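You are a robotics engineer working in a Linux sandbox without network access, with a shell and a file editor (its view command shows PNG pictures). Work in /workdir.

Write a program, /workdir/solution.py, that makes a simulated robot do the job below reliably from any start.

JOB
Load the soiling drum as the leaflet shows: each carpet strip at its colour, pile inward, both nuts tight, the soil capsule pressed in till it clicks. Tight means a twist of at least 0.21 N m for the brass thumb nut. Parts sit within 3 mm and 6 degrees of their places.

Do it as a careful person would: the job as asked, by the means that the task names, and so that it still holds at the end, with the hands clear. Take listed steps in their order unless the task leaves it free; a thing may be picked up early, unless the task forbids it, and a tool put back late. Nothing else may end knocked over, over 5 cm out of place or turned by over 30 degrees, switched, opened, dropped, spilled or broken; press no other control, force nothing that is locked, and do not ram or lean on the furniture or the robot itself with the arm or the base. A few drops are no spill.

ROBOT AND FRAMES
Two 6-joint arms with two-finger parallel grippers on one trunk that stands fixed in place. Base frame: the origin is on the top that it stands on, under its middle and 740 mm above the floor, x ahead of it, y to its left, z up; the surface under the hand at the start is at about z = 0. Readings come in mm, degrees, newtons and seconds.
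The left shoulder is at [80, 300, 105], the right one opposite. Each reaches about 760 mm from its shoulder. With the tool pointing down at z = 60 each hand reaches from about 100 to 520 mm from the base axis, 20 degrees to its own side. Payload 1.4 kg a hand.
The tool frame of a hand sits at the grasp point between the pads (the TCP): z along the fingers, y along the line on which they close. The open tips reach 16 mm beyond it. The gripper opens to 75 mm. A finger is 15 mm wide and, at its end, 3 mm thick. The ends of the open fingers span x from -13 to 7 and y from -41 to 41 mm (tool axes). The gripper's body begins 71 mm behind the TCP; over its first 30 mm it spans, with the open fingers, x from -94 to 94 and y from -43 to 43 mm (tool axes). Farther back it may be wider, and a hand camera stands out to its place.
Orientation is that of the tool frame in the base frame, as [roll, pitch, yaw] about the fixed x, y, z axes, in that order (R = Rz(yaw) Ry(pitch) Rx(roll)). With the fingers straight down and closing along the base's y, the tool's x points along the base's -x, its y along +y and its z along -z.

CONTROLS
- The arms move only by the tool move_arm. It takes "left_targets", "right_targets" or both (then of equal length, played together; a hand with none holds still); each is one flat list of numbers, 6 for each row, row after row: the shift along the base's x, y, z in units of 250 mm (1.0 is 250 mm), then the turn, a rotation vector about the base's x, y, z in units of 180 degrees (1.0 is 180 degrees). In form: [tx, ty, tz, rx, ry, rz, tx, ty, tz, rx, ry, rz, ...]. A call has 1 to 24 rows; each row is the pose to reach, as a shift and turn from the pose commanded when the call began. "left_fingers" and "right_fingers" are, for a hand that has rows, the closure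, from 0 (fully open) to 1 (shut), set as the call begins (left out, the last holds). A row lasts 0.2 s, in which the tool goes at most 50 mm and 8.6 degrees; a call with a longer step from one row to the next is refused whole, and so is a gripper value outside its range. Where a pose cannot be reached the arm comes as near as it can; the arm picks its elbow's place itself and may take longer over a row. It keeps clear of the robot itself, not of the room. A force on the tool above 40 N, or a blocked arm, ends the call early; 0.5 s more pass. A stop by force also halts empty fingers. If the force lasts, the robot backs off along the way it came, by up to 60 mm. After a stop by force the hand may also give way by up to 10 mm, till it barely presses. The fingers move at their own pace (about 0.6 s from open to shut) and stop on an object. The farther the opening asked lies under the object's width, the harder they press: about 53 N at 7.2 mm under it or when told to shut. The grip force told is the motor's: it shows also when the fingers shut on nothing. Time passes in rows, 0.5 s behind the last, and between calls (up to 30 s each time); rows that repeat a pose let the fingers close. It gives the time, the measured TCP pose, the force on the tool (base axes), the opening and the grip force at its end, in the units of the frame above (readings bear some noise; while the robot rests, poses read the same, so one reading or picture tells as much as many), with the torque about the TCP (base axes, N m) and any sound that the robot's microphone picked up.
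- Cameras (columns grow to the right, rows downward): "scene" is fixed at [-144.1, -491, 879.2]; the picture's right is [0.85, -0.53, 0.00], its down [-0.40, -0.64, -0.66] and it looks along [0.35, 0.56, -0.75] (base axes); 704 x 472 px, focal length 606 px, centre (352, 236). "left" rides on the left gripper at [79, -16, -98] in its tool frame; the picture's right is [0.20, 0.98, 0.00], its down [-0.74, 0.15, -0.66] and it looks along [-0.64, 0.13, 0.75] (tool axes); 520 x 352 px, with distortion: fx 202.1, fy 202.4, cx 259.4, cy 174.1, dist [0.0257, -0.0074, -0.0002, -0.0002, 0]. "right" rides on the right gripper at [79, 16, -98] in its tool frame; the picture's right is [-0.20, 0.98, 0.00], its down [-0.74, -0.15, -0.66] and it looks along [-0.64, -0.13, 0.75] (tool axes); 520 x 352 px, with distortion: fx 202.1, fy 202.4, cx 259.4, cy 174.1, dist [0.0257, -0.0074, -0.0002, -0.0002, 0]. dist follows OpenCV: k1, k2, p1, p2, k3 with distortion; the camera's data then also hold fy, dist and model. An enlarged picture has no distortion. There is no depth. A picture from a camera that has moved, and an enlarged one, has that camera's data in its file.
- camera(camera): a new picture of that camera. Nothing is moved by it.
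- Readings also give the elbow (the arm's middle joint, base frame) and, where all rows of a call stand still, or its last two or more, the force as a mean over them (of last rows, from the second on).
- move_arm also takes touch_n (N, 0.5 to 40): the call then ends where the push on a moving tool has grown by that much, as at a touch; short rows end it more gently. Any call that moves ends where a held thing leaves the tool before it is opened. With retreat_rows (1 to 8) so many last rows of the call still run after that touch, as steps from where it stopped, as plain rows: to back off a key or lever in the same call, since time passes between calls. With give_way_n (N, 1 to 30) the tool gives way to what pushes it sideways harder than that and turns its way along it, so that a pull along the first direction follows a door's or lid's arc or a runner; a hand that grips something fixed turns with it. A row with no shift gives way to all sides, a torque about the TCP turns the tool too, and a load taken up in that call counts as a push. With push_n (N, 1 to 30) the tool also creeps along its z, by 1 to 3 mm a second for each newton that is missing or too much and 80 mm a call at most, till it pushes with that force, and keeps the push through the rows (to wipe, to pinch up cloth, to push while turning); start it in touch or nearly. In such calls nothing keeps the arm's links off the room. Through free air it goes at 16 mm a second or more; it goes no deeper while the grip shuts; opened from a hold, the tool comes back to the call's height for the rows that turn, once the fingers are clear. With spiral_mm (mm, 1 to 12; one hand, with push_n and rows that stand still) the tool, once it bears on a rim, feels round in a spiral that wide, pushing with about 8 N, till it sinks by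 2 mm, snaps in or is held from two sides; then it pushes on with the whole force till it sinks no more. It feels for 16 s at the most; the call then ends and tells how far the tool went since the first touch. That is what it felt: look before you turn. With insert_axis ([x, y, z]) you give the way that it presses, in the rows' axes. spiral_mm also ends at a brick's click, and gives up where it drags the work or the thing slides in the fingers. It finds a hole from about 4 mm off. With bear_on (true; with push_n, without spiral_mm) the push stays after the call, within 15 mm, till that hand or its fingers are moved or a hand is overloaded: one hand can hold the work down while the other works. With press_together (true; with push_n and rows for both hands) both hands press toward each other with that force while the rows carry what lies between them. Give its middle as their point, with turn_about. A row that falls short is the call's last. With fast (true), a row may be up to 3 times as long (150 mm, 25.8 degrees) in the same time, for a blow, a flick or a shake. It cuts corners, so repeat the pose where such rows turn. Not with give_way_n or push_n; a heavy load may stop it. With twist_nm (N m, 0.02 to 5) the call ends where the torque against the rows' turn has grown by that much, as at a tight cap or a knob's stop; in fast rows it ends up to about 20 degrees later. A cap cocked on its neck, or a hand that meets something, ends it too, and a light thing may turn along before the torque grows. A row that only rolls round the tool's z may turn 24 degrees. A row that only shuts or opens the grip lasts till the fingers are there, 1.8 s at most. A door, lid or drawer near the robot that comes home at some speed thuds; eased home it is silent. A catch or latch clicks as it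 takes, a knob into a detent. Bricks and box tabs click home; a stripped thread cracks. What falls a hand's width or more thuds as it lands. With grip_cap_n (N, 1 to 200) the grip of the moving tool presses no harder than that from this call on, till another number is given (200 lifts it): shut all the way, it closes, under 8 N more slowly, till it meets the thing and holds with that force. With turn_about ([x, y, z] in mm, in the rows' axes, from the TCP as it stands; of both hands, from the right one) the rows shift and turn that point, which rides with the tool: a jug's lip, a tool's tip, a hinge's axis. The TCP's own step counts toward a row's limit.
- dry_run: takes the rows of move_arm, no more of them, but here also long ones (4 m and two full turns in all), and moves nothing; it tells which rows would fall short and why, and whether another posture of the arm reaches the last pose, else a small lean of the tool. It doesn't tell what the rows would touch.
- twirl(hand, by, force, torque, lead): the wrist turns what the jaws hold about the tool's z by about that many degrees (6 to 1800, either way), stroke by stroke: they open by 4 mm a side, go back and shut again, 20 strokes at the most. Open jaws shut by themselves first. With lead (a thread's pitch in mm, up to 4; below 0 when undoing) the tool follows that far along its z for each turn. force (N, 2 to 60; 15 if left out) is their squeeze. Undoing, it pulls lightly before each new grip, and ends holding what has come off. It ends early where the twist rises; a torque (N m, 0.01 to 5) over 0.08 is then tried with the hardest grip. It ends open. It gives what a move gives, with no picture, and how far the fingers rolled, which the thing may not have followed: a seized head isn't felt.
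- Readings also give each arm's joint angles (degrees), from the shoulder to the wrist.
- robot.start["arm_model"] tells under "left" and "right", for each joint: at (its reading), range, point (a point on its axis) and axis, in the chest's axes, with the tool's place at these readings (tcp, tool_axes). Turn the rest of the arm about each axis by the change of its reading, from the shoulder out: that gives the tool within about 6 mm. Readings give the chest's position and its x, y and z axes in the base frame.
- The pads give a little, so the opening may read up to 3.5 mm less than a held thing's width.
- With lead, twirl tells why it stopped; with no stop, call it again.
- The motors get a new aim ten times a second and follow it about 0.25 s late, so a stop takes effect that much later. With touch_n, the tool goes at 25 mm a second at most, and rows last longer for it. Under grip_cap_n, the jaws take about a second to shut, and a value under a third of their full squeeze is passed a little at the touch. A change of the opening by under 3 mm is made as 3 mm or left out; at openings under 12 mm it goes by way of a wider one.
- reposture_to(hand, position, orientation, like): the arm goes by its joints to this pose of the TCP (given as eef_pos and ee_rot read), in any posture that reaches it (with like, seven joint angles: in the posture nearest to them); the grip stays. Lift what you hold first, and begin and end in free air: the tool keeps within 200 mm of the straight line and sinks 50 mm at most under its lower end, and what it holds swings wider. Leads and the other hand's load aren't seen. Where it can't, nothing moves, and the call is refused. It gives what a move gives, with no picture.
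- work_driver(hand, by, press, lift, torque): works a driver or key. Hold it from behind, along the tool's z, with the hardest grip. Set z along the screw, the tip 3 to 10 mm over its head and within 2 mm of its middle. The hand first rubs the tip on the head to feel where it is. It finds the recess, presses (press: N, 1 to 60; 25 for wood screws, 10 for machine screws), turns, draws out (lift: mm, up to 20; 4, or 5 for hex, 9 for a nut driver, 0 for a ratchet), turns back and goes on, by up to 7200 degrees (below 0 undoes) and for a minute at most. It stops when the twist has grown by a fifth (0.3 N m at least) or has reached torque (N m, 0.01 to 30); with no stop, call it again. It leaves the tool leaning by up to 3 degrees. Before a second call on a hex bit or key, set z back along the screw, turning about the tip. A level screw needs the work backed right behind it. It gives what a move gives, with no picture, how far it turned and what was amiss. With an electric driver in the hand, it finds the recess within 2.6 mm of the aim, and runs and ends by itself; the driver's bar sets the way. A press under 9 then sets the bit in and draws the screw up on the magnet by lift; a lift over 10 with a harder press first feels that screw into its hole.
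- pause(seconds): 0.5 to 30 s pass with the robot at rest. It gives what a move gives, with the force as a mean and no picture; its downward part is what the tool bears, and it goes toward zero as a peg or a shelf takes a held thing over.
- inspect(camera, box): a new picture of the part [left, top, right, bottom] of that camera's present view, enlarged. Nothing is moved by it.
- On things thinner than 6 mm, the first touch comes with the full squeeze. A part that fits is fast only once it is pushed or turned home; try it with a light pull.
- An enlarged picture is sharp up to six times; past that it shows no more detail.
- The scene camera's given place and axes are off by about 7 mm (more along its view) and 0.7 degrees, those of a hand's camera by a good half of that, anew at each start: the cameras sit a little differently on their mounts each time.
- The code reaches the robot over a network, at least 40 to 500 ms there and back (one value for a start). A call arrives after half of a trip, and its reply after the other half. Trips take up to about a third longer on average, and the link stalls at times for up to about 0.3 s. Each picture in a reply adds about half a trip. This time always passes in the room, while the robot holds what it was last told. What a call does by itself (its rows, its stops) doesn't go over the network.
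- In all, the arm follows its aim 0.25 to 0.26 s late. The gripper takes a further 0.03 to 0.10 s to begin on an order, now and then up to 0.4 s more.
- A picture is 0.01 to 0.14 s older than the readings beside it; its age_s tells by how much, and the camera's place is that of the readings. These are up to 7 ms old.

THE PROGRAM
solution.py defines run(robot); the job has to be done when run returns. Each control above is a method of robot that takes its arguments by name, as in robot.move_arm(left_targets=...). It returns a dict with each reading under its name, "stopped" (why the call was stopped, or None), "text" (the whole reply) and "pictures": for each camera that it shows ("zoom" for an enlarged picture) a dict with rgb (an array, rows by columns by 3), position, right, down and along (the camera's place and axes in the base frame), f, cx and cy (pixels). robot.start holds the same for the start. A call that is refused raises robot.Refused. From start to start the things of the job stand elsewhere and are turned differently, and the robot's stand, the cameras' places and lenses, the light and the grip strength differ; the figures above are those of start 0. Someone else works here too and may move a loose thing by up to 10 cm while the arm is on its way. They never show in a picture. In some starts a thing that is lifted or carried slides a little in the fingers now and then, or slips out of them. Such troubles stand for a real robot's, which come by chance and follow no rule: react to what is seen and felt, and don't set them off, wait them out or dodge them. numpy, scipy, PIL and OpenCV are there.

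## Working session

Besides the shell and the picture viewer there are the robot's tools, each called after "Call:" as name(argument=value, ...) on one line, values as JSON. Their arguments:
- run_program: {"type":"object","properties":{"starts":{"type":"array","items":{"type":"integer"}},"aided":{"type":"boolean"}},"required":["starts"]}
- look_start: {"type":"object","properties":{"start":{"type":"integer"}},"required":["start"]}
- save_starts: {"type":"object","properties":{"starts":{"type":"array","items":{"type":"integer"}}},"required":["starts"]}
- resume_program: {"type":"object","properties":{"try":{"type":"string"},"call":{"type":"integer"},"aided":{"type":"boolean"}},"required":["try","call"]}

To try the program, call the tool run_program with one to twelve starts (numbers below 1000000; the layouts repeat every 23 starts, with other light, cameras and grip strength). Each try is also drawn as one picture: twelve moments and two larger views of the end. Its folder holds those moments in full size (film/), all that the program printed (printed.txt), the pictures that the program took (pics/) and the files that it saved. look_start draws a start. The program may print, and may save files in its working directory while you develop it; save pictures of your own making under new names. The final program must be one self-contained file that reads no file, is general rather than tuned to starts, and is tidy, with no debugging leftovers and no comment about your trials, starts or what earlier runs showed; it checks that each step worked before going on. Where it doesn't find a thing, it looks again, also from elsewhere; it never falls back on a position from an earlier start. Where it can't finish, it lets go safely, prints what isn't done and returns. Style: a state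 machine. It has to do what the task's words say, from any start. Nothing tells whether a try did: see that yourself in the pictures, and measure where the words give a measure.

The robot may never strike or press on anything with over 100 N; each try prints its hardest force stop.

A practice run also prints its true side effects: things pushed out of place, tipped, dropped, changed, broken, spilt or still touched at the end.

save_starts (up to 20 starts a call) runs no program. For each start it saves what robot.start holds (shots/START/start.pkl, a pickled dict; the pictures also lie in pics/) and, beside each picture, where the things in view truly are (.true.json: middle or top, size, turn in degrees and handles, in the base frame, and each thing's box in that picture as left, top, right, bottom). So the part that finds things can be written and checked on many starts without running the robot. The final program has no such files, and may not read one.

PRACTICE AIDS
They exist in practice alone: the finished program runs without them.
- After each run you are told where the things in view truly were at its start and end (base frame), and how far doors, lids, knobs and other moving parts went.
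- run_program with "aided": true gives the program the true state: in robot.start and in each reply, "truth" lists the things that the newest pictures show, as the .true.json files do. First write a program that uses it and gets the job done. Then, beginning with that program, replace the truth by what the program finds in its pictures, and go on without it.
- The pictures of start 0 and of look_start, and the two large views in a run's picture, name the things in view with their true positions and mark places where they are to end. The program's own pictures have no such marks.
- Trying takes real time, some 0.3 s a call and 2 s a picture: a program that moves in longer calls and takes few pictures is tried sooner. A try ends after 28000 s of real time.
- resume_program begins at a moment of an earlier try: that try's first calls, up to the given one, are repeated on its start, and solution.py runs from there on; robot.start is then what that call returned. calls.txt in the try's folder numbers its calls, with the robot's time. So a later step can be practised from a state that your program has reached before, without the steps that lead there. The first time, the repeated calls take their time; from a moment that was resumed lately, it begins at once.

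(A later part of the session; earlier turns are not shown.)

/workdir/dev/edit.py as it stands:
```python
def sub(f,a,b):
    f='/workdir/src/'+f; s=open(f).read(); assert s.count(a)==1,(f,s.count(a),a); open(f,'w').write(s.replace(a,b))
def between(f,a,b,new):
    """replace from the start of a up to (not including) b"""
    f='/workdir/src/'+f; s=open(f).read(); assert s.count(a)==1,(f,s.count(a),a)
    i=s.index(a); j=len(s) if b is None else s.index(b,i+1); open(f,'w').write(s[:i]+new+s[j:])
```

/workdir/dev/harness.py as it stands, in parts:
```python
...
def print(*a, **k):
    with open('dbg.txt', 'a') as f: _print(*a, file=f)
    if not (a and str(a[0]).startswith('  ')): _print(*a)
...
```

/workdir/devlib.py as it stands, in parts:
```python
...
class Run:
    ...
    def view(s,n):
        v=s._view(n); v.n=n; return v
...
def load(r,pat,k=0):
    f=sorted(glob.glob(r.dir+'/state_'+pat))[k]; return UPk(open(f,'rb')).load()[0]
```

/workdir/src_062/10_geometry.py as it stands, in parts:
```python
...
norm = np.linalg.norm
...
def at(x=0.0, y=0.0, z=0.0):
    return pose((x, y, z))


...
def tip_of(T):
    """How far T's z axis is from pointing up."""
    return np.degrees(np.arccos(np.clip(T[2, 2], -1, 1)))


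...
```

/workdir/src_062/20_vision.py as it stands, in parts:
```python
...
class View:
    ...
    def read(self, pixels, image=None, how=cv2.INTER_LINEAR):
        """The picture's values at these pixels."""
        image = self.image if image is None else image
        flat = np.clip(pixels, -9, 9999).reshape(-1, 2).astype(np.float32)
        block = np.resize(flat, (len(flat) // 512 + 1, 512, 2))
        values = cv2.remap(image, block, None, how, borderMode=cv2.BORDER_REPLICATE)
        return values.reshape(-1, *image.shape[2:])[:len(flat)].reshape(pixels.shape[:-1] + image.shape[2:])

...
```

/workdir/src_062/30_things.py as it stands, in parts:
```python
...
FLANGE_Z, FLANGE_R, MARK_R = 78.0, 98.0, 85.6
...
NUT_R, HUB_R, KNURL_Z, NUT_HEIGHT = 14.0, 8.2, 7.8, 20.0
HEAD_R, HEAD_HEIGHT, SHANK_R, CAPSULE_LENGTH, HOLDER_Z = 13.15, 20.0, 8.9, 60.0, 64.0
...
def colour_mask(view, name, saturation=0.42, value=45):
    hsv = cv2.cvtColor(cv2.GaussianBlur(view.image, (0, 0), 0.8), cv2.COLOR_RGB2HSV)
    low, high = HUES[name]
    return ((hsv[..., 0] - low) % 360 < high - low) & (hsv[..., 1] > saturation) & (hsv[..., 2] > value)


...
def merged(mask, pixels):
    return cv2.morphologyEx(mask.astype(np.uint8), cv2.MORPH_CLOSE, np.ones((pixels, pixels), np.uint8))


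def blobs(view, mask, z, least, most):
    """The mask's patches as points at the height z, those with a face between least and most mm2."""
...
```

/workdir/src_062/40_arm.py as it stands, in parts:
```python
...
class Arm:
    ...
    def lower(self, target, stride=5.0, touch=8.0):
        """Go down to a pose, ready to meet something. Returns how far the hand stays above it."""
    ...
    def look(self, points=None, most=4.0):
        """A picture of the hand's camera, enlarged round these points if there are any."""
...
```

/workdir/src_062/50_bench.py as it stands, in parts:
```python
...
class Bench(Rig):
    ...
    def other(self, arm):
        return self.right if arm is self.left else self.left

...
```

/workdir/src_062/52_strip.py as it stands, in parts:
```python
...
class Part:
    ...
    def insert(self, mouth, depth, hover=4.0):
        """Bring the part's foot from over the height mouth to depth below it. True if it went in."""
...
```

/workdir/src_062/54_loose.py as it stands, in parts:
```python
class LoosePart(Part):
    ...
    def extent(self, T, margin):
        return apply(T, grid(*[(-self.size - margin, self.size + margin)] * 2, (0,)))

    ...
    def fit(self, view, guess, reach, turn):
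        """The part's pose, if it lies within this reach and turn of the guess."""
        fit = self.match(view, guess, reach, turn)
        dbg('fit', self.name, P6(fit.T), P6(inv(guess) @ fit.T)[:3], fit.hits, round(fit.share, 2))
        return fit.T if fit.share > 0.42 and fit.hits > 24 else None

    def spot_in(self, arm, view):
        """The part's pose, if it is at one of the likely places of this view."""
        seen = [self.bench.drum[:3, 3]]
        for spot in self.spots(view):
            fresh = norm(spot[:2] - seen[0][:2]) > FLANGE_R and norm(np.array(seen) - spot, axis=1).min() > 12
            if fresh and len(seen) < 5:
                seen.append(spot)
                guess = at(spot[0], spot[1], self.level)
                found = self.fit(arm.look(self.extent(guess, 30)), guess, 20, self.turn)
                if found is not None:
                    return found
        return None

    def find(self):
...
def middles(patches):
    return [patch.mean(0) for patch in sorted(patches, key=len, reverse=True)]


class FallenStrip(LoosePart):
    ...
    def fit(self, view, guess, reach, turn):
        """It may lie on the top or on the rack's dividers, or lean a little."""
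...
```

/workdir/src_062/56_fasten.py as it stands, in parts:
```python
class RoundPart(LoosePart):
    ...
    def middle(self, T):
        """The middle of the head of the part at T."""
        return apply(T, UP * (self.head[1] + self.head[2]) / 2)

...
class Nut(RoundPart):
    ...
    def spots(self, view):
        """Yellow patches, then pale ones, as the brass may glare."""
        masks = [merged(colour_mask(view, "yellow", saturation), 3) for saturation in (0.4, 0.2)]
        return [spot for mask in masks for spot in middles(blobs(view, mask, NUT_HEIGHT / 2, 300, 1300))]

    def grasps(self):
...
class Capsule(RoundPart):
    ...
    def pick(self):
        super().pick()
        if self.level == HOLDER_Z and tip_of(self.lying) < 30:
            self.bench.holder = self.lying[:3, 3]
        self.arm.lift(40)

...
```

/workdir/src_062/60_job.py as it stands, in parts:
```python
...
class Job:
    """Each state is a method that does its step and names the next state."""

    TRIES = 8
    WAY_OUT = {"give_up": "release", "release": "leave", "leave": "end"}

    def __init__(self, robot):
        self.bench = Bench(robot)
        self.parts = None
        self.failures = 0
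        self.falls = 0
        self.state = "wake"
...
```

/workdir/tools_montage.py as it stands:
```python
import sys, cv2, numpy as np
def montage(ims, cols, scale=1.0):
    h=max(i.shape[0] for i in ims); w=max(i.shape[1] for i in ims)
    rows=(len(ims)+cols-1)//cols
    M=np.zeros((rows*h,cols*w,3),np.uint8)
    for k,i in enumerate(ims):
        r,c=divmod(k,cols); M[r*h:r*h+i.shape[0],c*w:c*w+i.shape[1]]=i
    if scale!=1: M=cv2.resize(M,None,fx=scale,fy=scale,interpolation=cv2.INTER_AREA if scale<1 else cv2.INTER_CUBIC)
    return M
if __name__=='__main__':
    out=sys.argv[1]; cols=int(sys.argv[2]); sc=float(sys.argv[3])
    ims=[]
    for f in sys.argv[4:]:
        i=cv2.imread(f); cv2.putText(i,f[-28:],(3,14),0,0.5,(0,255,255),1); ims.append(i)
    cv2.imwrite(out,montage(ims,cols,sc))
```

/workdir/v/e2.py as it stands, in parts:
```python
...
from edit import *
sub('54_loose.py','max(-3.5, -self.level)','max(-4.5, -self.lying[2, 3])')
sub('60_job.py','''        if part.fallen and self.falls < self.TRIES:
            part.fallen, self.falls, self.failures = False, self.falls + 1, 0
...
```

```bash
cd /workdir && cat src/50_bench.py
```

```text
# ---------------------------------------------------------------- the bench

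# Viewpoints: swing toward the other arm, radius, height, lean.
SCANS = [(45, 180, 190, 16), (5, 180, 190, 16), (80, 180, 190, 16), (-35, 180, 190, 16),
         (60, 140, 150, 5), (10, 140, 150, 5), (-35, 260, 200, 22), (20, 280, 200, 22), (60, 280, 200, 22),
         (0, 370, 190, 18)]
PARKED = (-20, 180, 200, 20)

# Postures over the drum that calibrate an arm: roll, distance short of the middle, height, lean.
POSTURES = {"left": [(0, 20, 190, 12), (-70, 0, 180, 10), (30, -50, 165, 8), (80, 0, 175, 8), (0, 80, 160, 10)],
            "right": [(0, 110, 180, 20), (-50, 40, 160, 22), (50, 40, 160, 22), (0, 30, 160, 24)]}


# Points of a finger in the tool frame: x, its thickness there, z.
GRIPPER = [(6, 4, 16), (-8, 4, 16), (6, 13, -24), (-36, 13, -26), (-62, 16, -39),
           (6, 20, -60), (-27, 20, -62), (-60, 20, -63), (-94, 20, -65)]

# Steps of the robot's mast: radius, top.
MAST = [(54, 59), (40, 80), (36, 110), (24, 400)]


class Bench(Rig):
    """The robot with what it knows of the drum."""

    def __init__(self, robot):
        super().__init__(robot)
        self.drum = None
        self.mast = None
        self.holder = None
        self.rack = {}
        self.standing = {}
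        self.landmarks = {"drum": (np.eye(4), drum_shape)}

    def shape(self, eye):
        """The drum's outline with that of the parts that sit on it."""
        return np.vstack([placed(T, shape(apply(inv(T), eye))) for T, shape in self.landmarks.values()])

    def park(self, arm):
        arm.rise()
        target = arm.eased(arm.station(*PARKED))
        if norm(gap(arm.tool, target)[:3]) > 40:
            arm.travel(target)

    def other(self, arm):
        return self.right if arm is self.left else self.left

    def take_over(self, arm):
        """Get the other arm out of this one's way."""
        self.park(self.other(arm))

    def clearance(self, arm, T, opening):
        """How far the gripper at T stays from the drum, the rack, its strips, the holder and the robot."""
        fingers = [(x, way * (opening / 2 + thick), z) for way in span(1, 0.25) for x, thick, z in GRIPPER]
        camera = arm.mount[:3, 3] + grid((-14, 14), (-14, 14), (-14, 14))
        points = apply(T, np.vstack([fingers, grid((-30, 0, 30), (-25, 0, 25), (-71,)), camera]))
        posts = [(self.drum[:3, 3], FLANGE_R + 2, 135), (arm.foot, 60, 170), (self.other(arm).foot, 85, 400)]
        posts += [(self.mast, radius, top) for radius, top in MAST]
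        posts += [(place[:3, 3], 25, RACK_Z) for place in self.standing.values()]
        if self.holder is not None and norm(T[:2, 3] - self.holder[:2]) > 15:
            posts.append((self.holder, 22, HOLDER_Z - HEAD_HEIGHT))
        if T[2, 3] < DIVIDER_Z + 10:
            posts += [(apply(place, (5, y, 0)), 18, DIVIDER_Z) for place in self.rack.values() for y in (-15, 15)]
        return min(np.maximum(norm(points[:, :2] - middle[:2], axis=1) - radius, points[:, 2] - top).min()
                   for middle, radius, top in posts)

    def scan(self, arm, toward=None):
        """Pictures from one viewpoint after another, beginning with those that face this point."""
        stations = [arm.eased(arm.station(*station)) for station in SCANS]
        if toward is not None:
            stations.sort(key=lambda T: norm(apply(T, (0, 0, 250))[:2] - toward[:2]))
        arm.rise()
        for station in stations:
            arm.travel(station)
            yield arm.look()

    def find_fingers(self, arm):
        for inward in (60, 20, 85):
            arm.travel(arm.station(inward, 170, 150, 5))
            if arm.find_fingers():
                return self.park(arm)
        raise Trouble("the %s fingers are not seen clearly" % arm.side)

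    def spot_drum(self, arm, view):
        """Correct the arm's pose roughly by the drum's marks. True if they are in this view."""
        T = find_drum(view)
        if T is None:
            return False
        dbg('found', arm.side, P6(T))
        if self.drum is None:
            self.drum = at(z=-T[2, 3]) @ upright(T)
        T = max((T @ rz(a) for a in (0, 120, 240)), key=lambda T: T[:3, 0] @ self.drum[:3, 0])
        arm.sighted(self.drum @ inv(T) @ view.T, False)
        return True

    def find_drum(self):
        if not any(self.spot_drum(self.left, view) for view in self.scan(self.left)):
            raise Trouble("the drum is not found")

    def fit_drum(self, view, wide):
        """The better of two fits: from where the drum should be, and from the best place round that."""
        poses = around(self.drum, 4, 40, 40, 20, span(4, 4)) if wide else around(self.drum, 3, 9, 9, 9)
        fits = [Fit([(view, self.shape)], self.drum, (20, 20, 20, 4, 4, 4), (6, 4, 3, 2, 1.5, 0.8, 0.5), start)
                for start in (self.drum, search(view, self.shape, poses, 4 if wide else 3))]
        return max(fits, key=lambda fit: fit.hits)

    def sight_drum(self, arm, learn=False):
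        """Look at the drum and correct the arm's pose by it. Returns the view."""
        expected = [self.drum]
        for wide in (False, True):
            view = arm.look(apply(self.drum, spokes(12) * (FLANGE_R + (40 if wide else 10)) + UP * FLANGE_Z))
            fit = self.fit_drum(view, wide)
            off = min(norm(gap(T @ at(z=FLANGE_Z), fit.T @ at(z=FLANGE_Z))) for T in expected)
            expected.append(fit.T)
            dbg('drum', arm.side, gap(self.drum, fit.T), fit.hits, round(fit.share, 2))
            if fit.hits > 70 and fit.share > (0.3 if off < 3.5 else 0.5):
                view.T = self.drum @ inv(fit.T) @ view.T
                arm.sighted(view.T, learn)
                return view
        raise Trouble("the drum is not seen clearly")

    def glance(self, arm, learn=False):
        """Correct the arm's pose by the drum if enough of that is in view."""
        with contextlib.suppress(Trouble):
            self.sight_drum(arm, learn)

    def overview(self):
        """Look down into the drum with the left hand. Returns the view."""
        arm, middle = self.left, self.drum[:3, 3]
        self.take_over(arm)
        arm.rise()
        yaw = arm.azimuth(middle)
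        arm.travel(arm.eased(arm.leaned(middle + 25 * heading(yaw) + UP * SAFE_Z, yaw, 0)))
        return self.sight_drum(arm)

    def watch(self):
        """Look at the drum with the left hand from aside, clear of the right hand's way. Returns the view."""
        arm, middle = self.left, self.drum[:3, 3]
        yaw = arm.azimuth(middle) - 25
        target = arm.eased(pinch(middle - 130 * heading(yaw) + UP * 240, yaw, 30, 0))
        if norm(gap(arm.tool, target)[:3]) > 15:
            arm.rise()
            arm.travel(target)
            arm.grip(FULL_OPENING)
        return self.sight_drum(arm)

    def calibrate(self, arm):
        middle = self.drum[:3, 3]
        azimuth = arm.azimuth(middle)
        views = []
        for roll, back, z, lean in POSTURES[arm.side]:
            arm.travel(arm.eased(arm.leaned(middle - back * heading(azimuth) + UP * z, azimuth + roll, lean)))
            if not views:
                self.spot_drum(arm, arm.look())
            views.append(self.sight_drum(arm, True))
        dbg(arm.terms)
        return views

    def find_studs(self, views):
        """The marks repeat after a third of a turn; the studs tell which way the drum stands."""
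        fits = [Fit([(view, studs_shape) for view in views], self.drum @ rz(a), [0.3] * 6, (1.5, 1))
                for a in (0, 120, 240)]
        dbg('studs', [fit.hits for fit in fits])
        self.drum = self.drum @ rz(120 * np.argmax([fit.hits for fit in fits]))

    def find_mast(self):
        """The readings tell only roughly where the mast stands, which is not enough to grip beside it."""
        guess = pose(np.mean([arm.foot - arm.root for arm in (self.left, self.right)], 0))
        self.take_over(self.left)
        for view in self.scan(self.left, guess[:3, 3]):
            start = search(view, mast_shape, around(guess, 2, 30, 16, 4), 2)
            fit = Fit([(view, mast_shape)], start, (10, 10, 2, 0.3, 0.3, 0.1), (4, 2.5, 1.5), contrast=4)
            dbg('mast', P6(guess)[:2], P6(fit.T), fit.hits, round(fit.share, 2))
            if fit.share > 0.55 and fit.hits > 30:
                guess = fit.T
                break
        self.mast = guess[:3, 3]

    def find_rack(self):
        """Note the strips' places by colour and number, the far ones first."""
        for view in self.scan(self.left):
            rack = find_rack(view)
            if rack is not None:
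                for colour, places in RACK.items():
                    places = sorted(upright(rack) @ places, key=lambda T: -norm(T[:3, 3] - self.left.foot))
                    self.rack.update({(colour, index): T for index, T in enumerate(places)})
                self.standing = dict(self.rack)
                return
        raise Trouble("the strips are not found")
```

```bash
cd /workdir && sed -n 1,150p src/52_strip.py; cat dev/dropround.py
```

```text
# ---------------------------------------------------------------- the parts

def pinch(point, yaw, lean, depth=12.0):
    """The tool pose that pinches this point, heading yaw, the fingers leaning forward."""
    return pose(point) @ rz(yaw) @ ry(-lean) @ FINGERS_DOWN @ at(z=-depth)


class Part:
    """Something to be found, picked up, put in its place and checked."""

    name = ""
    widths = (0, 0)
    stands_alone = False
    cramped = False
    fallen = False
    carry_z = SAFE_Z + 15

    def __init__(self, bench, arm):
        self.bench, self.arm = bench, arm
        self.lying = None
        self.held = None
        self.picked_at = None

    @property
    def carried(self):
        return self.arm.tool @ self.held

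    def in_hand(self):
        return self.held is not None and self.widths[0] < self.arm.width < self.widths[1]

    def slid(self, reach, turn):
        """Poses that the part may have after sliding between the pads."""
        pads = self.arm.tool @ at(z=10)
        return around(pads, 1.5, reach, 1.5, reach, pitches=span(turn, 2)) @ inv(pads) @ self.carried

    def take(self, grasp, force=200.0):
        """Come down on the part with this grasp, given in its own frame, and shut the fingers."""
        arm, target = self.arm, self.lying @ grasp
        arm.settle(at(z=16) @ target, 1.5, 2)
        if all(arm.lower(target) > 5 for _ in range(2)):
            raise Trouble("the fingers met something")
        arm.settle(target, 1.2, 2)
        arm.grip(0, force)
        dbg('take', self.name, arm.width, gap(target, arm.tool))
        self.held = inv(grasp)
        if not self.in_hand():
            self.held = None
            arm.grip(arm.width + 8)
            raise Trouble("the grip missed")
        self.picked_at = arm.tool
        arm.load_width = self.widths[0]

    def insert(self, mouth, depth, hover=4.0):
        """Bring the part's foot from over the height mouth to depth below it. True if it went in."""
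        arm = self.arm
        arm.glide(self.over(mouth + hover + 4))
        for radius in (0.0, 3.0, 4.5):
            arm.settle(self.over(mouth + hover), 0.6, 3)
            dbg('aim', gap(self.over(mouth + hover), arm.tool))
            if radius:
                arm.stir(radius, hover + 2.5)
                dbg('stirred', gap(self.over(mouth), arm.tool), arm.force)
            if arm.lower(self.over(mouth - depth), 3, 6) < depth / 2:
                return True
            dbg('held up', gap(self.over(mouth), arm.tool), arm.force)
        arm.lift(depth + 5)
        return False

    def mend(self):
        """Set the part right if it sits nearly in its place. True if that was tried."""
        return False

    def secure(self):
        """Make the part fast in its place."""

    def let_go(self, spread=8.0):
        self.held = None
        if self.arm.width < self.widths[1]:
            self.arm.grip(self.arm.width + spread)

    def put_back(self):
        """Set the part down where it was taken."""
        arm = self.arm
        arm.rise(self.carry_z)
        arm.travel(arm.highest(self.picked_at, self.carry_z))
        arm.glide(arm.eased(at(z=45) @ self.picked_at))
        arm.lower(self.picked_at)
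        self.let_go()
        self.picked_at = None
        arm.lift(40)


class Strip(Part):
    widths = (7.5, 12.5)
    carry_z = 222.0
    LEAN = 15.0

    def __init__(self, bench, colour, index):
        super().__init__(bench, bench.left)
        self.name = "%s strip %d" % (colour, index + 1)
        self.colour, self.index = colour, index
        azimuth = self.arm.azimuth(bench.drum[:3, 3])
        slots = [bench.drum @ rz(a + 60 * (colour == "red")) @ at(SLOT_R, 0, FLOOR_Z + STRIP_LENGTH) @ rz(180)
                 for a in (0, 120, 240)]
        self.slot = sorted(slots, key=lambda T: -T[:3, 1] @ heading(azimuth))[index]
        way = np.sign(self.slot[:3, 1] @ heading(azimuth))
        self.grasp = pinch((4, 0, -8), 90 * way, self.LEAN)

    def find(self):
        bench, arm = self.bench, self.arm
        bench.take_over(arm)
        if not bench.rack:
            bench.find_rack()
        guess = bench.rack[self.colour, self.index]
        azimuth = arm.azimuth(guess[:3, 3])
        for turn in (0, 25, -25):
            yaw = azimuth + wrap(bearing(guess[:3, 0]) - azimuth, 180) + turn
            arm.travel(arm.eased(pinch(guess[:3, 3] + UP * 62, yaw, 10)))
            if turn == 0:
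                arm.grip(32)
            view = arm.look(apply(guess, grid((-20, 20), (-45, 45), (-40, 10))))
            start = search(view, strip_face_shape, around(guess, 1.5, 9, 12, 0, span(4, 4)), 1.5)
            fit = Fit([(view, strip_face_shape)], guess, (5, 5, 0.5, 1, 1.5, 3), (2, 1, 0.6), start)
            dbg('strip', P6(inv(guess) @ fit.T), fit.share, pile_colour(view, fit.T))
            if fit.share > 0.6 and pile_colour(view, fit.T) == self.colour:
                self.lying = upright(fit.T)
                bench.standing.pop((self.colour, self.index), None)
                return
        self.fallen = self.lying is not None
        raise Trouble("it is not in the rack")

    def pick(self):
        arm = self.arm
        arm.travel(arm.eased(at(z=40) @ self.lying @ self.grasp))
        self.take(self.grasp)
        arm.lift(40)

    def over(self, z):
        """The tool pose that has the strip's foot at the height z over its slot."""
        strip = self.slot @ at(z=z - FLOOR_Z)
        return self.arm.eased(strip @ inv(self.held), apply(strip, -UP * STRIP_LENGTH), 1.5)

    def measure(self):
        """See how the strip sits in the fingers. The further it seems to have slid, the clearer it has to show."""
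        arm, guess = self.arm, self.arm.tool @ inv(self.grasp)
        view = arm.look(apply(self.carried, grid((-10, 20), (-33, 33), (-94, 5)))).tints(0.4)
        fits = {}
        windows = [(0.0, guess @ at(z=1.5), 3, 4.5, 3, 2), (0.1, self.carried, 6, 9, 12, 2),
                   (0.2, guess @ at(z=-12), 7.5, 4.5, 8, 7)]
        for doubt, middle, y, z, roll, pitch in windows:
WHOLE=True
def tell(tag):
    dbg(tag,[(t['name'][:7],np.round(t['centre']).tolist(),round(t['yaw']),round(t['tilt'])) for t in _D.get('truth',[]) if 'nut' in t['name'] or 'capsule' in t['name']])
def main(job):
    import random
    rnd=random.Random(int(abs(job.bench.reply['left_eef_pos'][2]*100+job.bench.reply['right_eef_pos'][2]*1000)))
    todo={'thumb nut 1':1,'thumb nut 2':2,'soil capsule':2} if WHOLE else {'thumb nut 1':4,'soil capsule':3}
    while job.state!='end':
        if not WHOLE and job.parts and isinstance(job.part,Strip):
            job.parts=[p for p in job.parts if p.name in todo]
        if job.state=='place' and todo.get(job.part.name):
            p=job.part; arm=p.arm; todo[p.name]-=1
            h=rnd.uniform(40,120)
            arm.load_width=0; arm.lift(h)
            x,y=rnd.uniform(-8,8),rnd.uniform(-8,8)
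            arm.send([(x*k/3,y*k/3,40*k/3,0,0,0) for k in (1,2,3,3)],left_fingers=rnd.uniform(0.5,0.6))
            arm.grip(0)
            print('DROP',p.name,round(h),'after',job.failures)
            job.failures=0
            job.note('dropped'); job.state='recover'
            if not WHOLE: p.picked_at=None; job.failures=2
        elif not WHOLE and job.parts and job.state in('place','give_up'):
            print('DONE' if job.state=='place' else 'GIVEN UP',job.part.name,'after',job.failures)
            if job.part.in_hand(): job.part.put_back()
            job.parts.pop(0); job.failures=0; job.state='find' if job.parts else 'leave'
        was=job.state
        job.step()
        if was=='find' and job.parts and isinstance(job.part,RoundPart): tell('TRUTH')
```

```bash
cd /workdir && python3 dev/nuttab.py 058 059 060 2>&1 | cut -c1-260 | tail -70; cat dev/nuttab.py
```

```text
058_start401
058_start419
   76:r*(94,8 h60 l0) T0/0 104:l(167,-67 h-75 l8) T0/0
058_start420
058_start428
   DROP 108:r*(149,-58 h38 l38) T90/0 !it slipped out of the hand 147:l(227,-65 h-34 l8) T57/0
   DROP 172:r*(212,-33 h-14 l38) T90/103 201:l(199,-113 h-70 l8) T0/103
058_start431
058_start432
   DROP 155:r*(97,18 h-30 l0) T0/0 181:l(149,-99 h-78 l8) T0/0
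059_start420
059_start428
059_start443
   DROP 121:l*(240,-27 h-127 l24) T0/90 150:r*(207,-106 h19 l38) T0/90 177:l(241,-173 h-71 l16) T0/0
059_start444
059_start445
059_start446
   DROP !it cannot be gripped where T90/0 !it cannot be gripped where T90/0 !it cannot be gripped where T90/0 !it cannot be gripped where T90/0 !it cannot be gripped where T90/0 !it cannot be gripped where T90/0 GIVEUP
059_start447
   DROP 85:l*(194,-40 h24 l38) T90/0 119:r*(131,66 h-1 l38) T90/0 153:r*(181,-27 h-15 l24) T90/0 183:l(229,-136 h-69 l8) T0/0
059_start448
060_start449
060_start450
   DROP 405:l(196,-54 h-70 l8) T57/0 530:l*(218,10 h-147 l36) T57/0 559:r*(178,-53 h-15 l24) T57/0 587:l(134,-108 h-80 l8) T0/0
   DROP 671:r*(310,-436 h-85 l36) T90/0 700:l(212,-212 h-74 l24) T0/0
060_start451
   347:r*(86,8 h-30 l0) T0/0 374:l(140,-57 h-76 l8) T0/0
060_start452
060_start453
060_start454
060_start455
   420:r*(103,12 h-30 l0) T0/0 446:l(153,-104 h-78 l8) T0/0
   DROP 658:l*(251,-11 h-120 l36) T0/166 !it is no longer where it w !it cannot be gripped where T0/166 781:l*(252,-11 h-119 l36) T0/166 !it is no longer where it w !it cannot be gripped where T0/166 903:l*(251,-11 h-119 l36) T0/166 !it is no longer where it w
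060_start456
060_start457
060_start458
   DROP 409:l(155,-35 h-75 l8) T0/57 517:r*(209,-289 h-57 l24) T0/57 546:l(201,-208 h-75 l16) T0/0
060_start459
   DROP 391:r*(172,-24 h48 l38) T90/0 418:l(153,-111 h-77 l8) T0/0 527:l(229,-53 h-64 l8) T0/0
   DROP 583:r*(278,-90 h90 l38) T180/0 614:r*(222,-62 h154 l38) T90/0 !leant !leant 646:r*(224,-49 h71 l24) T90/0 672:l*(231,-110 h-59 l38) T90/0 699:l(194,-79 h-70 l8) T0/0
060_start460
   DROP 395:l(132,-96 h-109 l8) T0/0 507:l(192,-68 h-69 l8) T0/0 !it is no longer where it w 521:l(270,-49 h-28 l8) T0/0
import glob,re,sys
for f in sorted(sum((glob.glob('runs/%s_*/dbg.txt'%b) for b in sys.argv[1:]),[])):
    L=open(f).read().split('\n'); part=None; out=[]
    for l in L:
        m=re.search(r'== (\w+) (.*)',l)
        if m: part=m[2]
        if not part or 'nut' not in part: continue
        if 'DROP' in l: out.append('\n      DROP')
        m=re.search(r'\[(\d+) \d+s\] grasp (\w+) (\w+) \[\s*(\S+)\s+(\S+).*\] (\S+) (\S+)',l)
        if m: out.append('%s:%s%s(%.0f,%.0f h%.0f l%.0f)'%(m[1],m[2][0],'*' if m[3]=='True' else '',*map(float,m.group(4,5,6,7))))
        if 'TRUTH' in l: out.append('T'+'/'.join(re.findall(r"'brass t', \[[^\]]*\], \S+, (\d+)",l)))
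        if l.startswith('thumb nut') and 'dropped' not in l and 'not in its place' not in l: out.append('!'+l.split(': ')[1][:26])
        if 'leant' in l: out.append('!leant')
        if 'GIVEN' in l or 'Not done' in l: out.append('GIVEUP')
    s=' '.join(out)
    print(f[5:17]); [print('  ',x.strip()) for x in s.split('\n') if '*' in x or '!' in x]
```

```bash
cd /workdir && grep -n "def blobs" -A32 src/30_things.py; grep -n "def is_bare" -A22 src/30_things.py; grep -n "def tip_of" -B1 -A5 src/10_geometry.py; grep -n "def tilt_of" -A5 src/10_geometry.py; grep -n "NUT_R\b.*=\|HUB_R.*=" src/*.py | head; cat runs/062_start212/printed.txt
```

```text
264:def blobs(view, mask, z, least, most):
265-    """The mask's patches as points at the height z, those with a face between least and most mm2."""
266-    count, labels, stats, middles = cv2.connectedComponentsWithStats(mask.astype(np.uint8))
267-    found = []
268-    for i in range(1, count):
269-        middle = view.on_level(middles[i], z)[0]
270-        face = stats[i, cv2.CC_STAT_AREA] / view.scale(middle) ** 2
271-        if least < face < most and stats[i, cv2.CC_STAT_AREA] > 8 and on_bench(middle):
272-            found.append(view.on_level(np.argwhere(labels == i)[:, ::-1], z))
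273-    return found
274-
275-
276-def is_bare(view, point, radius):
277-    """Whether the view shows nothing but the plain top round this point."""
278-    pixels = view.project(point + np.vstack([spokes(36) * r for r in np.arange(2, radius, 4)]))
279-    detail = cv2.GaussianBlur(view.image, (0, 0), 1.5) - cv2.GaussianBlur(view.image, (0, 0), 5)
280-    return view.inside(pixels).all() and np.abs(view.read(pixels, detail)).max() < 9
281-
282-
283-def on_bench(point):
284-    """Whether a point lies in the part of the top that the arms can work on."""
285-    return -40 < point[0] < 600 and min(norm(point[:2] - (60, 300)), norm(point[:2] - (60, -300))) < 600
286-
287-
288-def find_drum(view):
289-    """Each red patch may be a mark; the drum is where rim and marks then fit."""
290-    fits = []
291-    for patch in blobs(view, colour_mask(view, "red"), FLANGE_Z, 90, 600):
292-        middle = patch.mean(0)
293-        across = bearing(np.linalg.eigh(np.cov(patch[:, :2].T))[1][:, 0])
294-        for yaw in (across, across + 180):
295-            poses = [pose(view.eye + (middle - view.eye) * (1 + further)) @ rz(yaw + turn)
296-                     @ pose(turn=(roll, pitch, 0)) @ at(MARK_R, 0, -FLANGE_Z)
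276:def is_bare(view, point, radius):
277-    """Whether the view shows nothing but the plain top round this point."""
278-    pixels = view.project(point + np.vstack([spokes(36) * r for r in np.arange(2, radius, 4)]))
279-    detail = cv2.GaussianBlur(view.image, (0, 0), 1.5) - cv2.GaussianBlur(view.image, (0, 0), 5)
280-    return view.inside(pixels).all() and np.abs(view.read(pixels, detail)).max() < 9
281-
282-
283-def on_bench(point):
284-    """Whether a point lies in the part of the top that the arms can work on."""
285-    return -40 < point[0] < 600 and min(norm(point[:2] - (60, 300)), norm(point[:2] - (60, -300))) < 600
286-
287-
288-def find_drum(view):
289-    """Each red patch may be a mark; the drum is where rim and marks then fit."""
290-    fits = []
291-    for patch in blobs(view, colour_mask(view, "red"), FLANGE_Z, 90, 600):
292-        middle = patch.mean(0)
293-        across = bearing(np.linalg.eigh(np.cov(patch[:, :2].T))[1][:, 0])
294-        for yaw in (across, across + 180):
295-            poses = [pose(view.eye + (middle - view.eye) * (1 + further)) @ rz(yaw + turn)
296-                     @ pose(turn=(roll, pitch, 0)) @ at(MARK_R, 0, -FLANGE_Z)
297-                     for further, turn, roll, pitch in grid(span(0.18, 0.03), span(12, 3), span(3, 3), span(6, 3))]
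298-            start = search(view, drum_shape, poses, 4.0)
89-
90:def tip_of(T):
91-    """How far T's z axis is from pointing up."""
92-    return np.degrees(np.arccos(np.clip(T[2, 2], -1, 1)))
93-
94-
95-def tilt_of(T):
95:def tilt_of(T):
96-    """How far T's z axis is from pointing up or down."""
97-    return min(tip_of(T), 180 - tip_of(T))
98-
99-
100-def upright(T):
src/30_things.py:12:NUT_R, HUB_R, KNURL_Z, NUT_HEIGHT = 14.0, 8.2, 7.8, 20.0
src/30_things.py:207:    return np.vstack([cylinder(eye, NUT_R, KNURL_Z, NUT_HEIGHT - 0.2, YELLOW, 60, sides=3), *holes])
thumb nut 1, draw_out: it slipped out of the hand
thumb nut 1, check: it is not in its place
thumb nut 1, pick: the fingers met something
thumb nut 1, place: it slipped out of the hand
thumb nut 1, check: it is not in its place
thumb nut 1, draw_out: the fingers met something
Not done: thumb nut 1, thumb nut 2, soil capsule
```

```bash
cd /workdir && grep -l "slipped" runs/0[3-6]*/printed.txt | while read f; do echo "$f: $(grep slipped $f | cut -c1-40 | tr '\n' ';')"; done | cut -c1-200; sed -n 1,60p devlib.py
```

```text
runs/048_start165/printed.txt: seal ring, place: it slipped out of the ;
runs/048_start18/printed.txt: lid, place: it slipped out of the hand;
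runs/048_start313/printed.txt: seal ring, place: it slipped out of the ;
runs/051_start177/printed.txt: lid, place: it slipped out of the hand;
runs/051_start178/printed.txt: seal ring, pick: it slipped out of the h;
runs/056_start193/printed.txt: thumb nut 2, pick: it slipped out of the;
runs/057_start198/printed.txt: seal ring, place: it slipped out of the ;thumb nut 1, place: it slipped out of th;
runs/057_start200/printed.txt: red strip 3, place: it slipped out of th;seal ring, place: it slipped out of the ;
runs/057_start206/printed.txt: seal ring, place: it slipped out of the ;
runs/058_start428/printed.txt: thumb nut 1, draw_out: it slipped out of;
runs/058_start431/printed.txt:     raise Trouble("it slipped out of the;<run_path>.Trouble: it slipped out of th;
runs/060_start450/printed.txt: seal ring, place: it slipped out of the ;soil capsule, draw_out: it slipped out o;
runs/061_start454/printed.txt: soil capsule, draw_out: it slipped out o;
runs/062_start212/printed.txt: thumb nut 1, draw_out: it slipped out of;thumb nut 1, place: it slipped out of th;
runs/062_start220/printed.txt: lid, place: it slipped out of the hand;
import glob, pickle, sys, os
def source(parts=None):
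    return '\n\n'.join(open(f).read() for f in sorted(glob.glob('/workdir/src/[0-9]*.py')))
exec(compile(source(),'core','exec'),globals())
np.set_printoptions(precision=2,suppress=True,linewidth=170)
from tools_montage import montage
def save(path,rgb): cv2.imwrite(path,np.ascontiguousarray(np.clip(rgb,0,255).astype(np.uint8)[...,::-1]))
def draw(view,outline=None,sc=2,col=(0,255,0),im=None,gain=1,pts=None):
    if im is None: im=cv2.resize(np.clip(view.image*gain,0,255).astype(np.uint8),None,fx=sc,fy=sc,interpolation=cv2.INTER_CUBIC)
    P=outline[:,:3] if outline is not None else pts
    if P is not None:
      for u in view.project(P):
        if np.abs(u).max()<2000: cv2.circle(im,tuple(np.round(((u+.5)*sc-.5)*16).astype(int)),14,col,-1,cv2.LINE_AA,4)
    return im
def show(view,shape,T,**k): return draw(view,placed(T,shape(apply(inv(T),view.eye))),**k)
class Run:
    def __init__(s,name):
        s.dir=glob.glob('/workdir/runs/'+name+'*')[0]; s.log=pickle.load(open(s.dir+'/log.pkl','rb'))
        s.meta={e[1]:e for e in s.log if e[0]=='view'}
        files=sorted(f for f in glob.glob(s.dir+'/pics/*.png') if not os.path.basename(f).startswith('000'))
        ns=[e[1] for e in s.log if e[0]=='call' and e[2] in('camera','inspect')]
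        s.files=dict(zip(ns[::-1],files[::-1]))
    def rgb(s,n): return cv2.imread(s.files[n])[...,::-1]
    def view(s,n):
        v=s._view(n); v.n=n; return v
    def _view(s,n):
        e=s.meta[n]; return View(dict(e[3],rgb=s.rgb(n)),e[2])
    def reply(s,n): return [e for e in s.log if e[0]=='call' and e[1]<=n and 'left_width' in e[4]][-1][4]
def dbg(*a): print(*a)
def P6(T): return np.r_[T[:3, 3], turn_of(T)]
def label(im,t):
    im=np.ascontiguousarray(im); cv2.putText(im,str(t),(3,14),0,0.5,(255,255,0),1); return im
def ov(r,n,k=0):
    f=sorted(glob.glob(r.dir+'/ov_%04d*'%n))
    return label(cv2.imread(f[k])[...,::-1] if f else r.rgb(n),n)
def sheet(ims,cols=2,size=(520,352),path='v/a.png'):
    ims=[cv2.resize(np.ascontiguousarray(np.clip(i,0,255).astype(np.uint8)),size) for i in ims]
    while len(ims)%cols: ims.append(np.zeros_like(ims[0]))
    save(path,np.vstack([np.hstack(ims[i:i+cols]) for i in range(0,len(ims),cols)]))
def moves(r,side,a=0,b=1e9):
    for e in r.log:
        if e[0]=='call' and a<=e[1]<=b and side+'_width' in e[4] and e[2] not in('camera','inspect'):
            print(e[1],e[2][:5],len(e[3].get(side+'_targets',[]))//6,e[4]['t'],e[4][side+'_eef_pos'],e[4][side+'_ee_rot'],e[4][side+'_wrist_force'],e[4][side+'_torque'],e[4][side+'_width'],(e[4]['stopped'] or '')[:40])
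def fitdims(vs,mk,p0,T,reach=(4,2,1,.6,.4),spread=(10,10,.1,.3,.3,30),each=True,prior=.05):
    """each view gets its own xy shift; dims are shared"""
    p=np.array(p0,float); n=len(p); Ts=[T]*len(vs) if not isinstance(T,list) else list(T)
    for r in reach:
        for it in range(2):
            D=[]
            for i,v in enumerate(vs):
                f=Fit([(v,mk(p))],Ts[i],spread,(r,),contrast=5); Ts[i]=f.T
                eye=apply(inv(f.T),v.eye)
                D.append((eye,)+v.edges(placed(f.T,mk(p)(eye)),max(1.5,r*v.scale(f.T[:3,3])),5)+(f.share,))
            def res(q):
                return np.concatenate([((v.project(apply(Ts[i]@at(*q[n+2*i:n+2*i+2]),mk(q[:n])(d[0])[d[2],:3]))-d[3][d[2]])*d[4][d[2]]).sum(1) for i,(v,d) in enumerate(zip(vs,D))]+[(q[:n]-p0)*prior])
            q=least_squares(res,np.r_[p,np.zeros(2*len(vs))],loss='cauchy',f_scale=1).x; p=q[:n]; Ts=[Ts[i]@at(*q[n+2*i:n+2*i+2]) for i in range(len(vs))]
    print(p,[round(d[5],2) for d in D]); [print('   ',P6(t)) for t in Ts]
    return [show(v,mk(p),t,sc=1) for v,t in zip(vs,Ts)]
def fits(r,n): return [e for e in r.log if e[0]=='fit' and n in e[2]]
class UPk(pickle.Unpickler):
```

```bash
cd /workdir && cat > dev/slips.py <<'E'
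import glob,pickle,re,numpy as np
for f in sorted(glob.glob('runs/0[3-6]*/printed.txt')):
    if 'slipped' not in open(f).read(): continue
    d=f.rsplit('/',1)[0]
    try: log=pickle.load(open(d+'/log.pkl','rb'))
    except Exception as e: print(d,'nolog'); continue
    calls=[e for e in log if e[0]=='call' and 'left_width' in e[4]]
    for i,e in enumerate(calls):
        s=e[4].get('stopped') or ''
        if 'left' in s.lower() and ('tool' in s or 'hand' in s or 'finger' in s) and 'force' not in s and 'torque' not in s and 'touch' not in s or 'slip' in s:
            side='left' if 'left_targets' in e[3] else 'right'
            j=i-1
            while j>0 and not (calls[j][3].get(side+'_fingers',0)>0.9): j-=1
            print(d[5:],side,'t+%.1f'%(e[4]['t']-calls[j][4]['t']),'calls',i-j,'w',calls[j][4][side+'_width'],'from',np.round(calls[j][4][side+'_eef_pos']),'at',np.round(e[4][side+'_eef_pos']),s[:50])
E
python3 dev/slips.py; grep -n "slipped" -B8 -A3 src/40_arm.py; ls runs/062_start212 | head -20
```

```text
048_start165 left t+3.1 calls 2 w 8.3 from [377. 481.  19.] at [377. 482. 107.] stopped in row 5 (left hand): the held thing left 
048_start18 right t+9.4 calls 4 w 35.2 from [ 371. -141.   30.] at [ 373. -141.  119.] stopped in row 4 (right hand): the held thing left
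048_start313 left t+2.4 calls 2 w 8.3 from [414. 454.  20.] at [416. 453. 108.] stopped in row 5 (left hand): the held thing left 
runs/051_start177 nolog
runs/051_start178 nolog
057_start198 left t+2.5 calls 2 w 8.6 from [338. 439.  20.] at [338. 438. 102.] stopped in row 4 (left hand): the held thing left 
057_start198 left t+3.5 calls 2 w 25.6 from [94. 18. 26.] at [101.   9. 190.] stopped in row 9 (left hand): the held thing left 
057_start200 left t+5.5 calls 3 w 9.7 from [313. 377.  93.] at [313. 321. 225.] stopped in row 7 (left hand): the held thing left 
057_start200 left t+2.9 calls 2 w 9.2 from [453. 471.  22.] at [452. 471. 126.] stopped in row 6 (left hand): the held thing left 
057_start206 left t+2.9 calls 2 w 8.3 from [408. 452.  21.] at [409. 451. 125.] stopped in row 6 (left hand): the held thing left 
058_start428 right t+10.4 calls 4 w 25.2 from [168. -89.   8.] at [ 183. -145.   79.] stopped in row 9 (right hand): the held thing left
058_start431 left t+2.3 calls 2 w 26.1 from [ 89. -44.  24.] at [ 89. -40.  80.] stopped in row 3 (left hand): the held thing left 
060_start450 left t+3.1 calls 2 w 8.5 from [284. 487.  20.] at [285. 484. 170.] stopped in row 8 (left hand): the held thing left 
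060_start450 left t+2.6 calls 2 w 25.2 from [148.  32.  22.] at [147.  33. 105.] stopped in row 5 (left hand): the held thing left 
060_start450 left t+12.1 calls 5 w 25.5 from [188. 468.  23.] at [184. -50. 214.] stopped in row 4 (left hand): the held thing left 
061_start454 left t+13.2 calls 5 w 31.5 from [169. 394.  23.] at [168. -61.  89.] stopped in row 10 (left hand): the held thing left
runs/062_start212 nolog
runs/062_start220 nolog
207-    def targets(self, rows):
208-        return {self.side + "_targets": (np.asarray(rows, float) / ([250.0] * 3 + [180.0] * 3)).ravel().tolist()}
209-
210-    def send(self, rows, **options):
211-        """Play rows of shifts and turns, counted from the present command."""
212-        reply = self.rig.call("move_arm", **self.targets(rows), **options)
213-        if self.load_width and (self.width < self.load_width or "left the tool" in (reply["stopped"] or "")):
214-            self.load_width = 0.0
215:            raise Trouble("it slipped out of the hand")
216-        return reply
217-
218-    def push(self, step):
calls.txt
film
film.png
pics
printed.txt
solution.py
```

```bash
cd /workdir && python3 - <<'E'
import sys; sys.path.insert(0,'dev')
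from edit import *
sub('50_bench.py','''        self.holder = None
''','''        self.small_things = {}
''')
sub('50_bench.py','''stays from the drum, the rack, its strips, the holder and the robot."""''','''stays from the robot and from all that is known to stand about."""''')
sub('50_bench.py','''        if self.holder is not None and norm(T[:2, 3] - self.holder[:2]) > 15:
            posts.append((self.holder, 22, HOLDER_Z - HEAD_HEIGHT))
''','''        posts += [post for post in self.small_things.values() if norm(T[:2, 3] - post[0][:2]) > 15]
''')
sub('56_fasten.py','''self.bench.holder = self.lying[:3, 3]''','''self.bench.small_things["holder"] = self.lying[:3, 3], 22, HOLDER_Z - HEAD_HEIGHT''')
between('54_loose.py','    def spot_in(self, arm, view):','    def find(self):','''    def sightings(self, arm, view):
        """The poses in which the part is seen at the likely places of this view."""
        seen = [self.bench.drum[:3, 3]]
        for spot in self.spots(view):
            fresh = norm(spot[:2] - seen[0][:2]) > FLANGE_R and norm(np.array(seen) - spot, axis=1).min() > 12
            if fresh and len(seen) < 5:
                seen.append(spot)
                guess = at(spot[0], spot[1], self.level)
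                found = self.fit(arm.look(self.extent(guess, 30)), guess, 20, self.turn)
                if found is not None:
                    yield found

    def spot_in(self, arm, view):
        return next(self.sightings(arm, view), None)

''')
sub('56_fasten.py','''        """Yellow patches, then pale ones, as the brass may glare."""
        masks = [merged(colour_mask(view, "yellow", saturation), 3) for saturation in (0.4, 0.2)]
        return [spot for mask in masks for spot in middles(blobs(view, mask, NUT_HEIGHT / 2, 300, 1300))]
''','''        """Yellow patches, then pale ones, as the brass may glare. A large one may be two nuts side by side."""
        masks = [merged(colour_mask(view, "yellow", saturation), 3) for saturation in (0.4, 0.2)]
        spots = [spot for mask in masks for spot in middles(blobs(view, mask, NUT_HEIGHT / 2, 300, 1300))]
        for patch in blobs(view, masks[0], NUT_HEIGHT / 2, 1300, 2400):
            along = patch[:, :2] @ np.linalg.eigh(np.cov(patch[:, :2].T))[1][:, 1]
            spots += middles(np.array_split(patch[np.argsort(along)], 2))
        return spots

    def spot_in(self, arm, view):
        """Of two loose nuts one that stands is taken first, and the fingers keep clear of the other."""
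        nuts = sorted(itertools.islice(self.sightings(arm, view), 1 if self.first else 2), key=lambda T: tip_of(T) > 30)
        self.bench.small_things.pop("nut", None)
        if len(nuts) == 2:
            self.bench.small_things["nut"] = self.middle(nuts[1]), NUT_R + 1, 2 * NUT_R
        return nuts[0] if nuts else None
''')
sub('60_job.py','TRIES = 8','TRIES = 14')
E
sed -n 1,30p src/10_geometry.py; ls src; grep -n "holder" src/*.py; cat build.py; diff -r src src_062 | head -120
```

```text
"""Loads the soiling drum in the leaflet's order: strips, tumbler, seal ring, lid, nuts, capsule.

The hand cameras find each thing by fitting its outline to the picture. The drum serves as the mark
that corrects the arms' readings. The class Job at the end is the state machine.
"""
import contextlib
import copy
import re

import cv2
import numpy as np
from scipy.optimize import least_squares
from scipy.spatial.transform import Rotation

# Lengths are in mm, angles in degrees, poses are 4 x 4 matrices.
# The world frame is the base frame, pinned to the drum once that has been found.

inv = np.linalg.inv
norm = np.linalg.norm
UP = np.array([0.0, 0.0, 1.0])


class Trouble(Exception):
    """A step did not work as planned."""


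class OutOfReach(Trouble):
    """An arm cannot get to a pose."""


10_geometry.py
20_vision.py
30_things.py
40_arm.py
50_bench.py
52_strip.py
54_loose.py
56_fasten.py
60_job.py
src/56_fasten.py:277:            self.bench.small_things["holder"] = self.lying[:3, 3], 22, HOLDER_Z - HEAD_HEIGHT
"""build.py [main file] [resume state]  -> solution.py (dev);  build.py final -> clean file"""
import sys,glob,re
src='\n\n'.join(open(f).read() for f in sorted(glob.glob('/workdir/src/[0-9]*.py')))
if sys.argv[1]=='final':
    src=''.join(l for l in src.splitlines(True) if not re.match(r'\s*(dbg|snap)\(',l))
    open(sys.argv[2] if len(sys.argv)>2 else '/workdir/solution.py','w').write(src)
else:
    res=None
    if len(sys.argv)>2:
        res=glob.glob('/workdir/'+sys.argv[2]); assert len(res)==1,res; res=res[0]; print(res)
    open('/workdir/solution.py','w').write(src+'\n\nRESUME=%r\n'%res+open('/workdir/dev/harness.py').read()+'\n'+open('/workdir/dev/'+sys.argv[1]+'.py').read())
compile(open('/workdir/solution.py').read(),'s','exec')
diff -r src/50_bench.py src_062/50_bench.py
29c29
<         self.small_things = {}
---
>         self.holder = None
52c52
<         """How far the gripper at T stays from the robot and from all that is known to stand about."""
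---
>         """How far the gripper at T stays from the drum, the rack, its strips, the holder and the robot."""
59c59,60
<         posts += [post for post in self.small_things.values() if norm(T[:2, 3] - post[0][:2]) > 15]
---
>         if self.holder is not None and norm(T[:2, 3] - self.holder[:2]) > 15:
>             posts.append((self.holder, 22, HOLDER_Z - HEAD_HEIGHT))
diff -r src/54_loose.py src_062/54_loose.py
51,52c51,52
<     def sightings(self, arm, view):
<         """The poses in which the part is seen at the likely places of this view."""
---
>     def spot_in(self, arm, view):
>         """The part's pose, if it is at one of the likely places of this view."""
61,64c61,62
<                     yield found
< 
<     def spot_in(self, arm, view):
<         return next(self.sightings(arm, view), None)
---
>                     return found
>         return None
diff -r src/56_fasten.py src_062/56_fasten.py
103c103
<         """Yellow patches, then pale ones, as the brass may glare. A large one may be two nuts side by side."""
---
>         """Yellow patches, then pale ones, as the brass may glare."""
105,117c105
<         spots = [spot for mask in masks for spot in middles(blobs(view, mask, NUT_HEIGHT / 2, 300, 1300))]
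<         for patch in blobs(view, masks[0], NUT_HEIGHT / 2, 1300, 2400):
<             along = patch[:, :2] @ np.linalg.eigh(np.cov(patch[:, :2].T))[1][:, 1]
<             spots += middles(np.array_split(patch[np.argsort(along)], 2))
<         return spots
< 
<     def spot_in(self, arm, view):
<         """Of two loose nuts one that stands is taken first, and the fingers keep clear of the other."""
<         nuts = sorted(itertools.islice(self.sightings(arm, view), 1 if self.first else 2), key=lambda T: tip_of(T) > 30)
<         self.bench.small_things.pop("nut", None)
<         if len(nuts) == 2:
<             self.bench.small_things["nut"] = self.middle(nuts[1]), NUT_R + 1, 2 * NUT_R
<         return nuts[0] if nuts else None
---
>         return [spot for mask in masks for spot in middles(blobs(view, mask, NUT_HEIGHT / 2, 300, 1300))]
277c265
<             self.bench.small_things["holder"] = self.lying[:3, 3], 22, HOLDER_Z - HEAD_HEIGHT
---
>             self.bench.holder = self.lying[:3, 3]
diff -r src/60_job.py src_062/60_job.py
6c6
<     TRIES = 14
---
>     TRIES = 8
```

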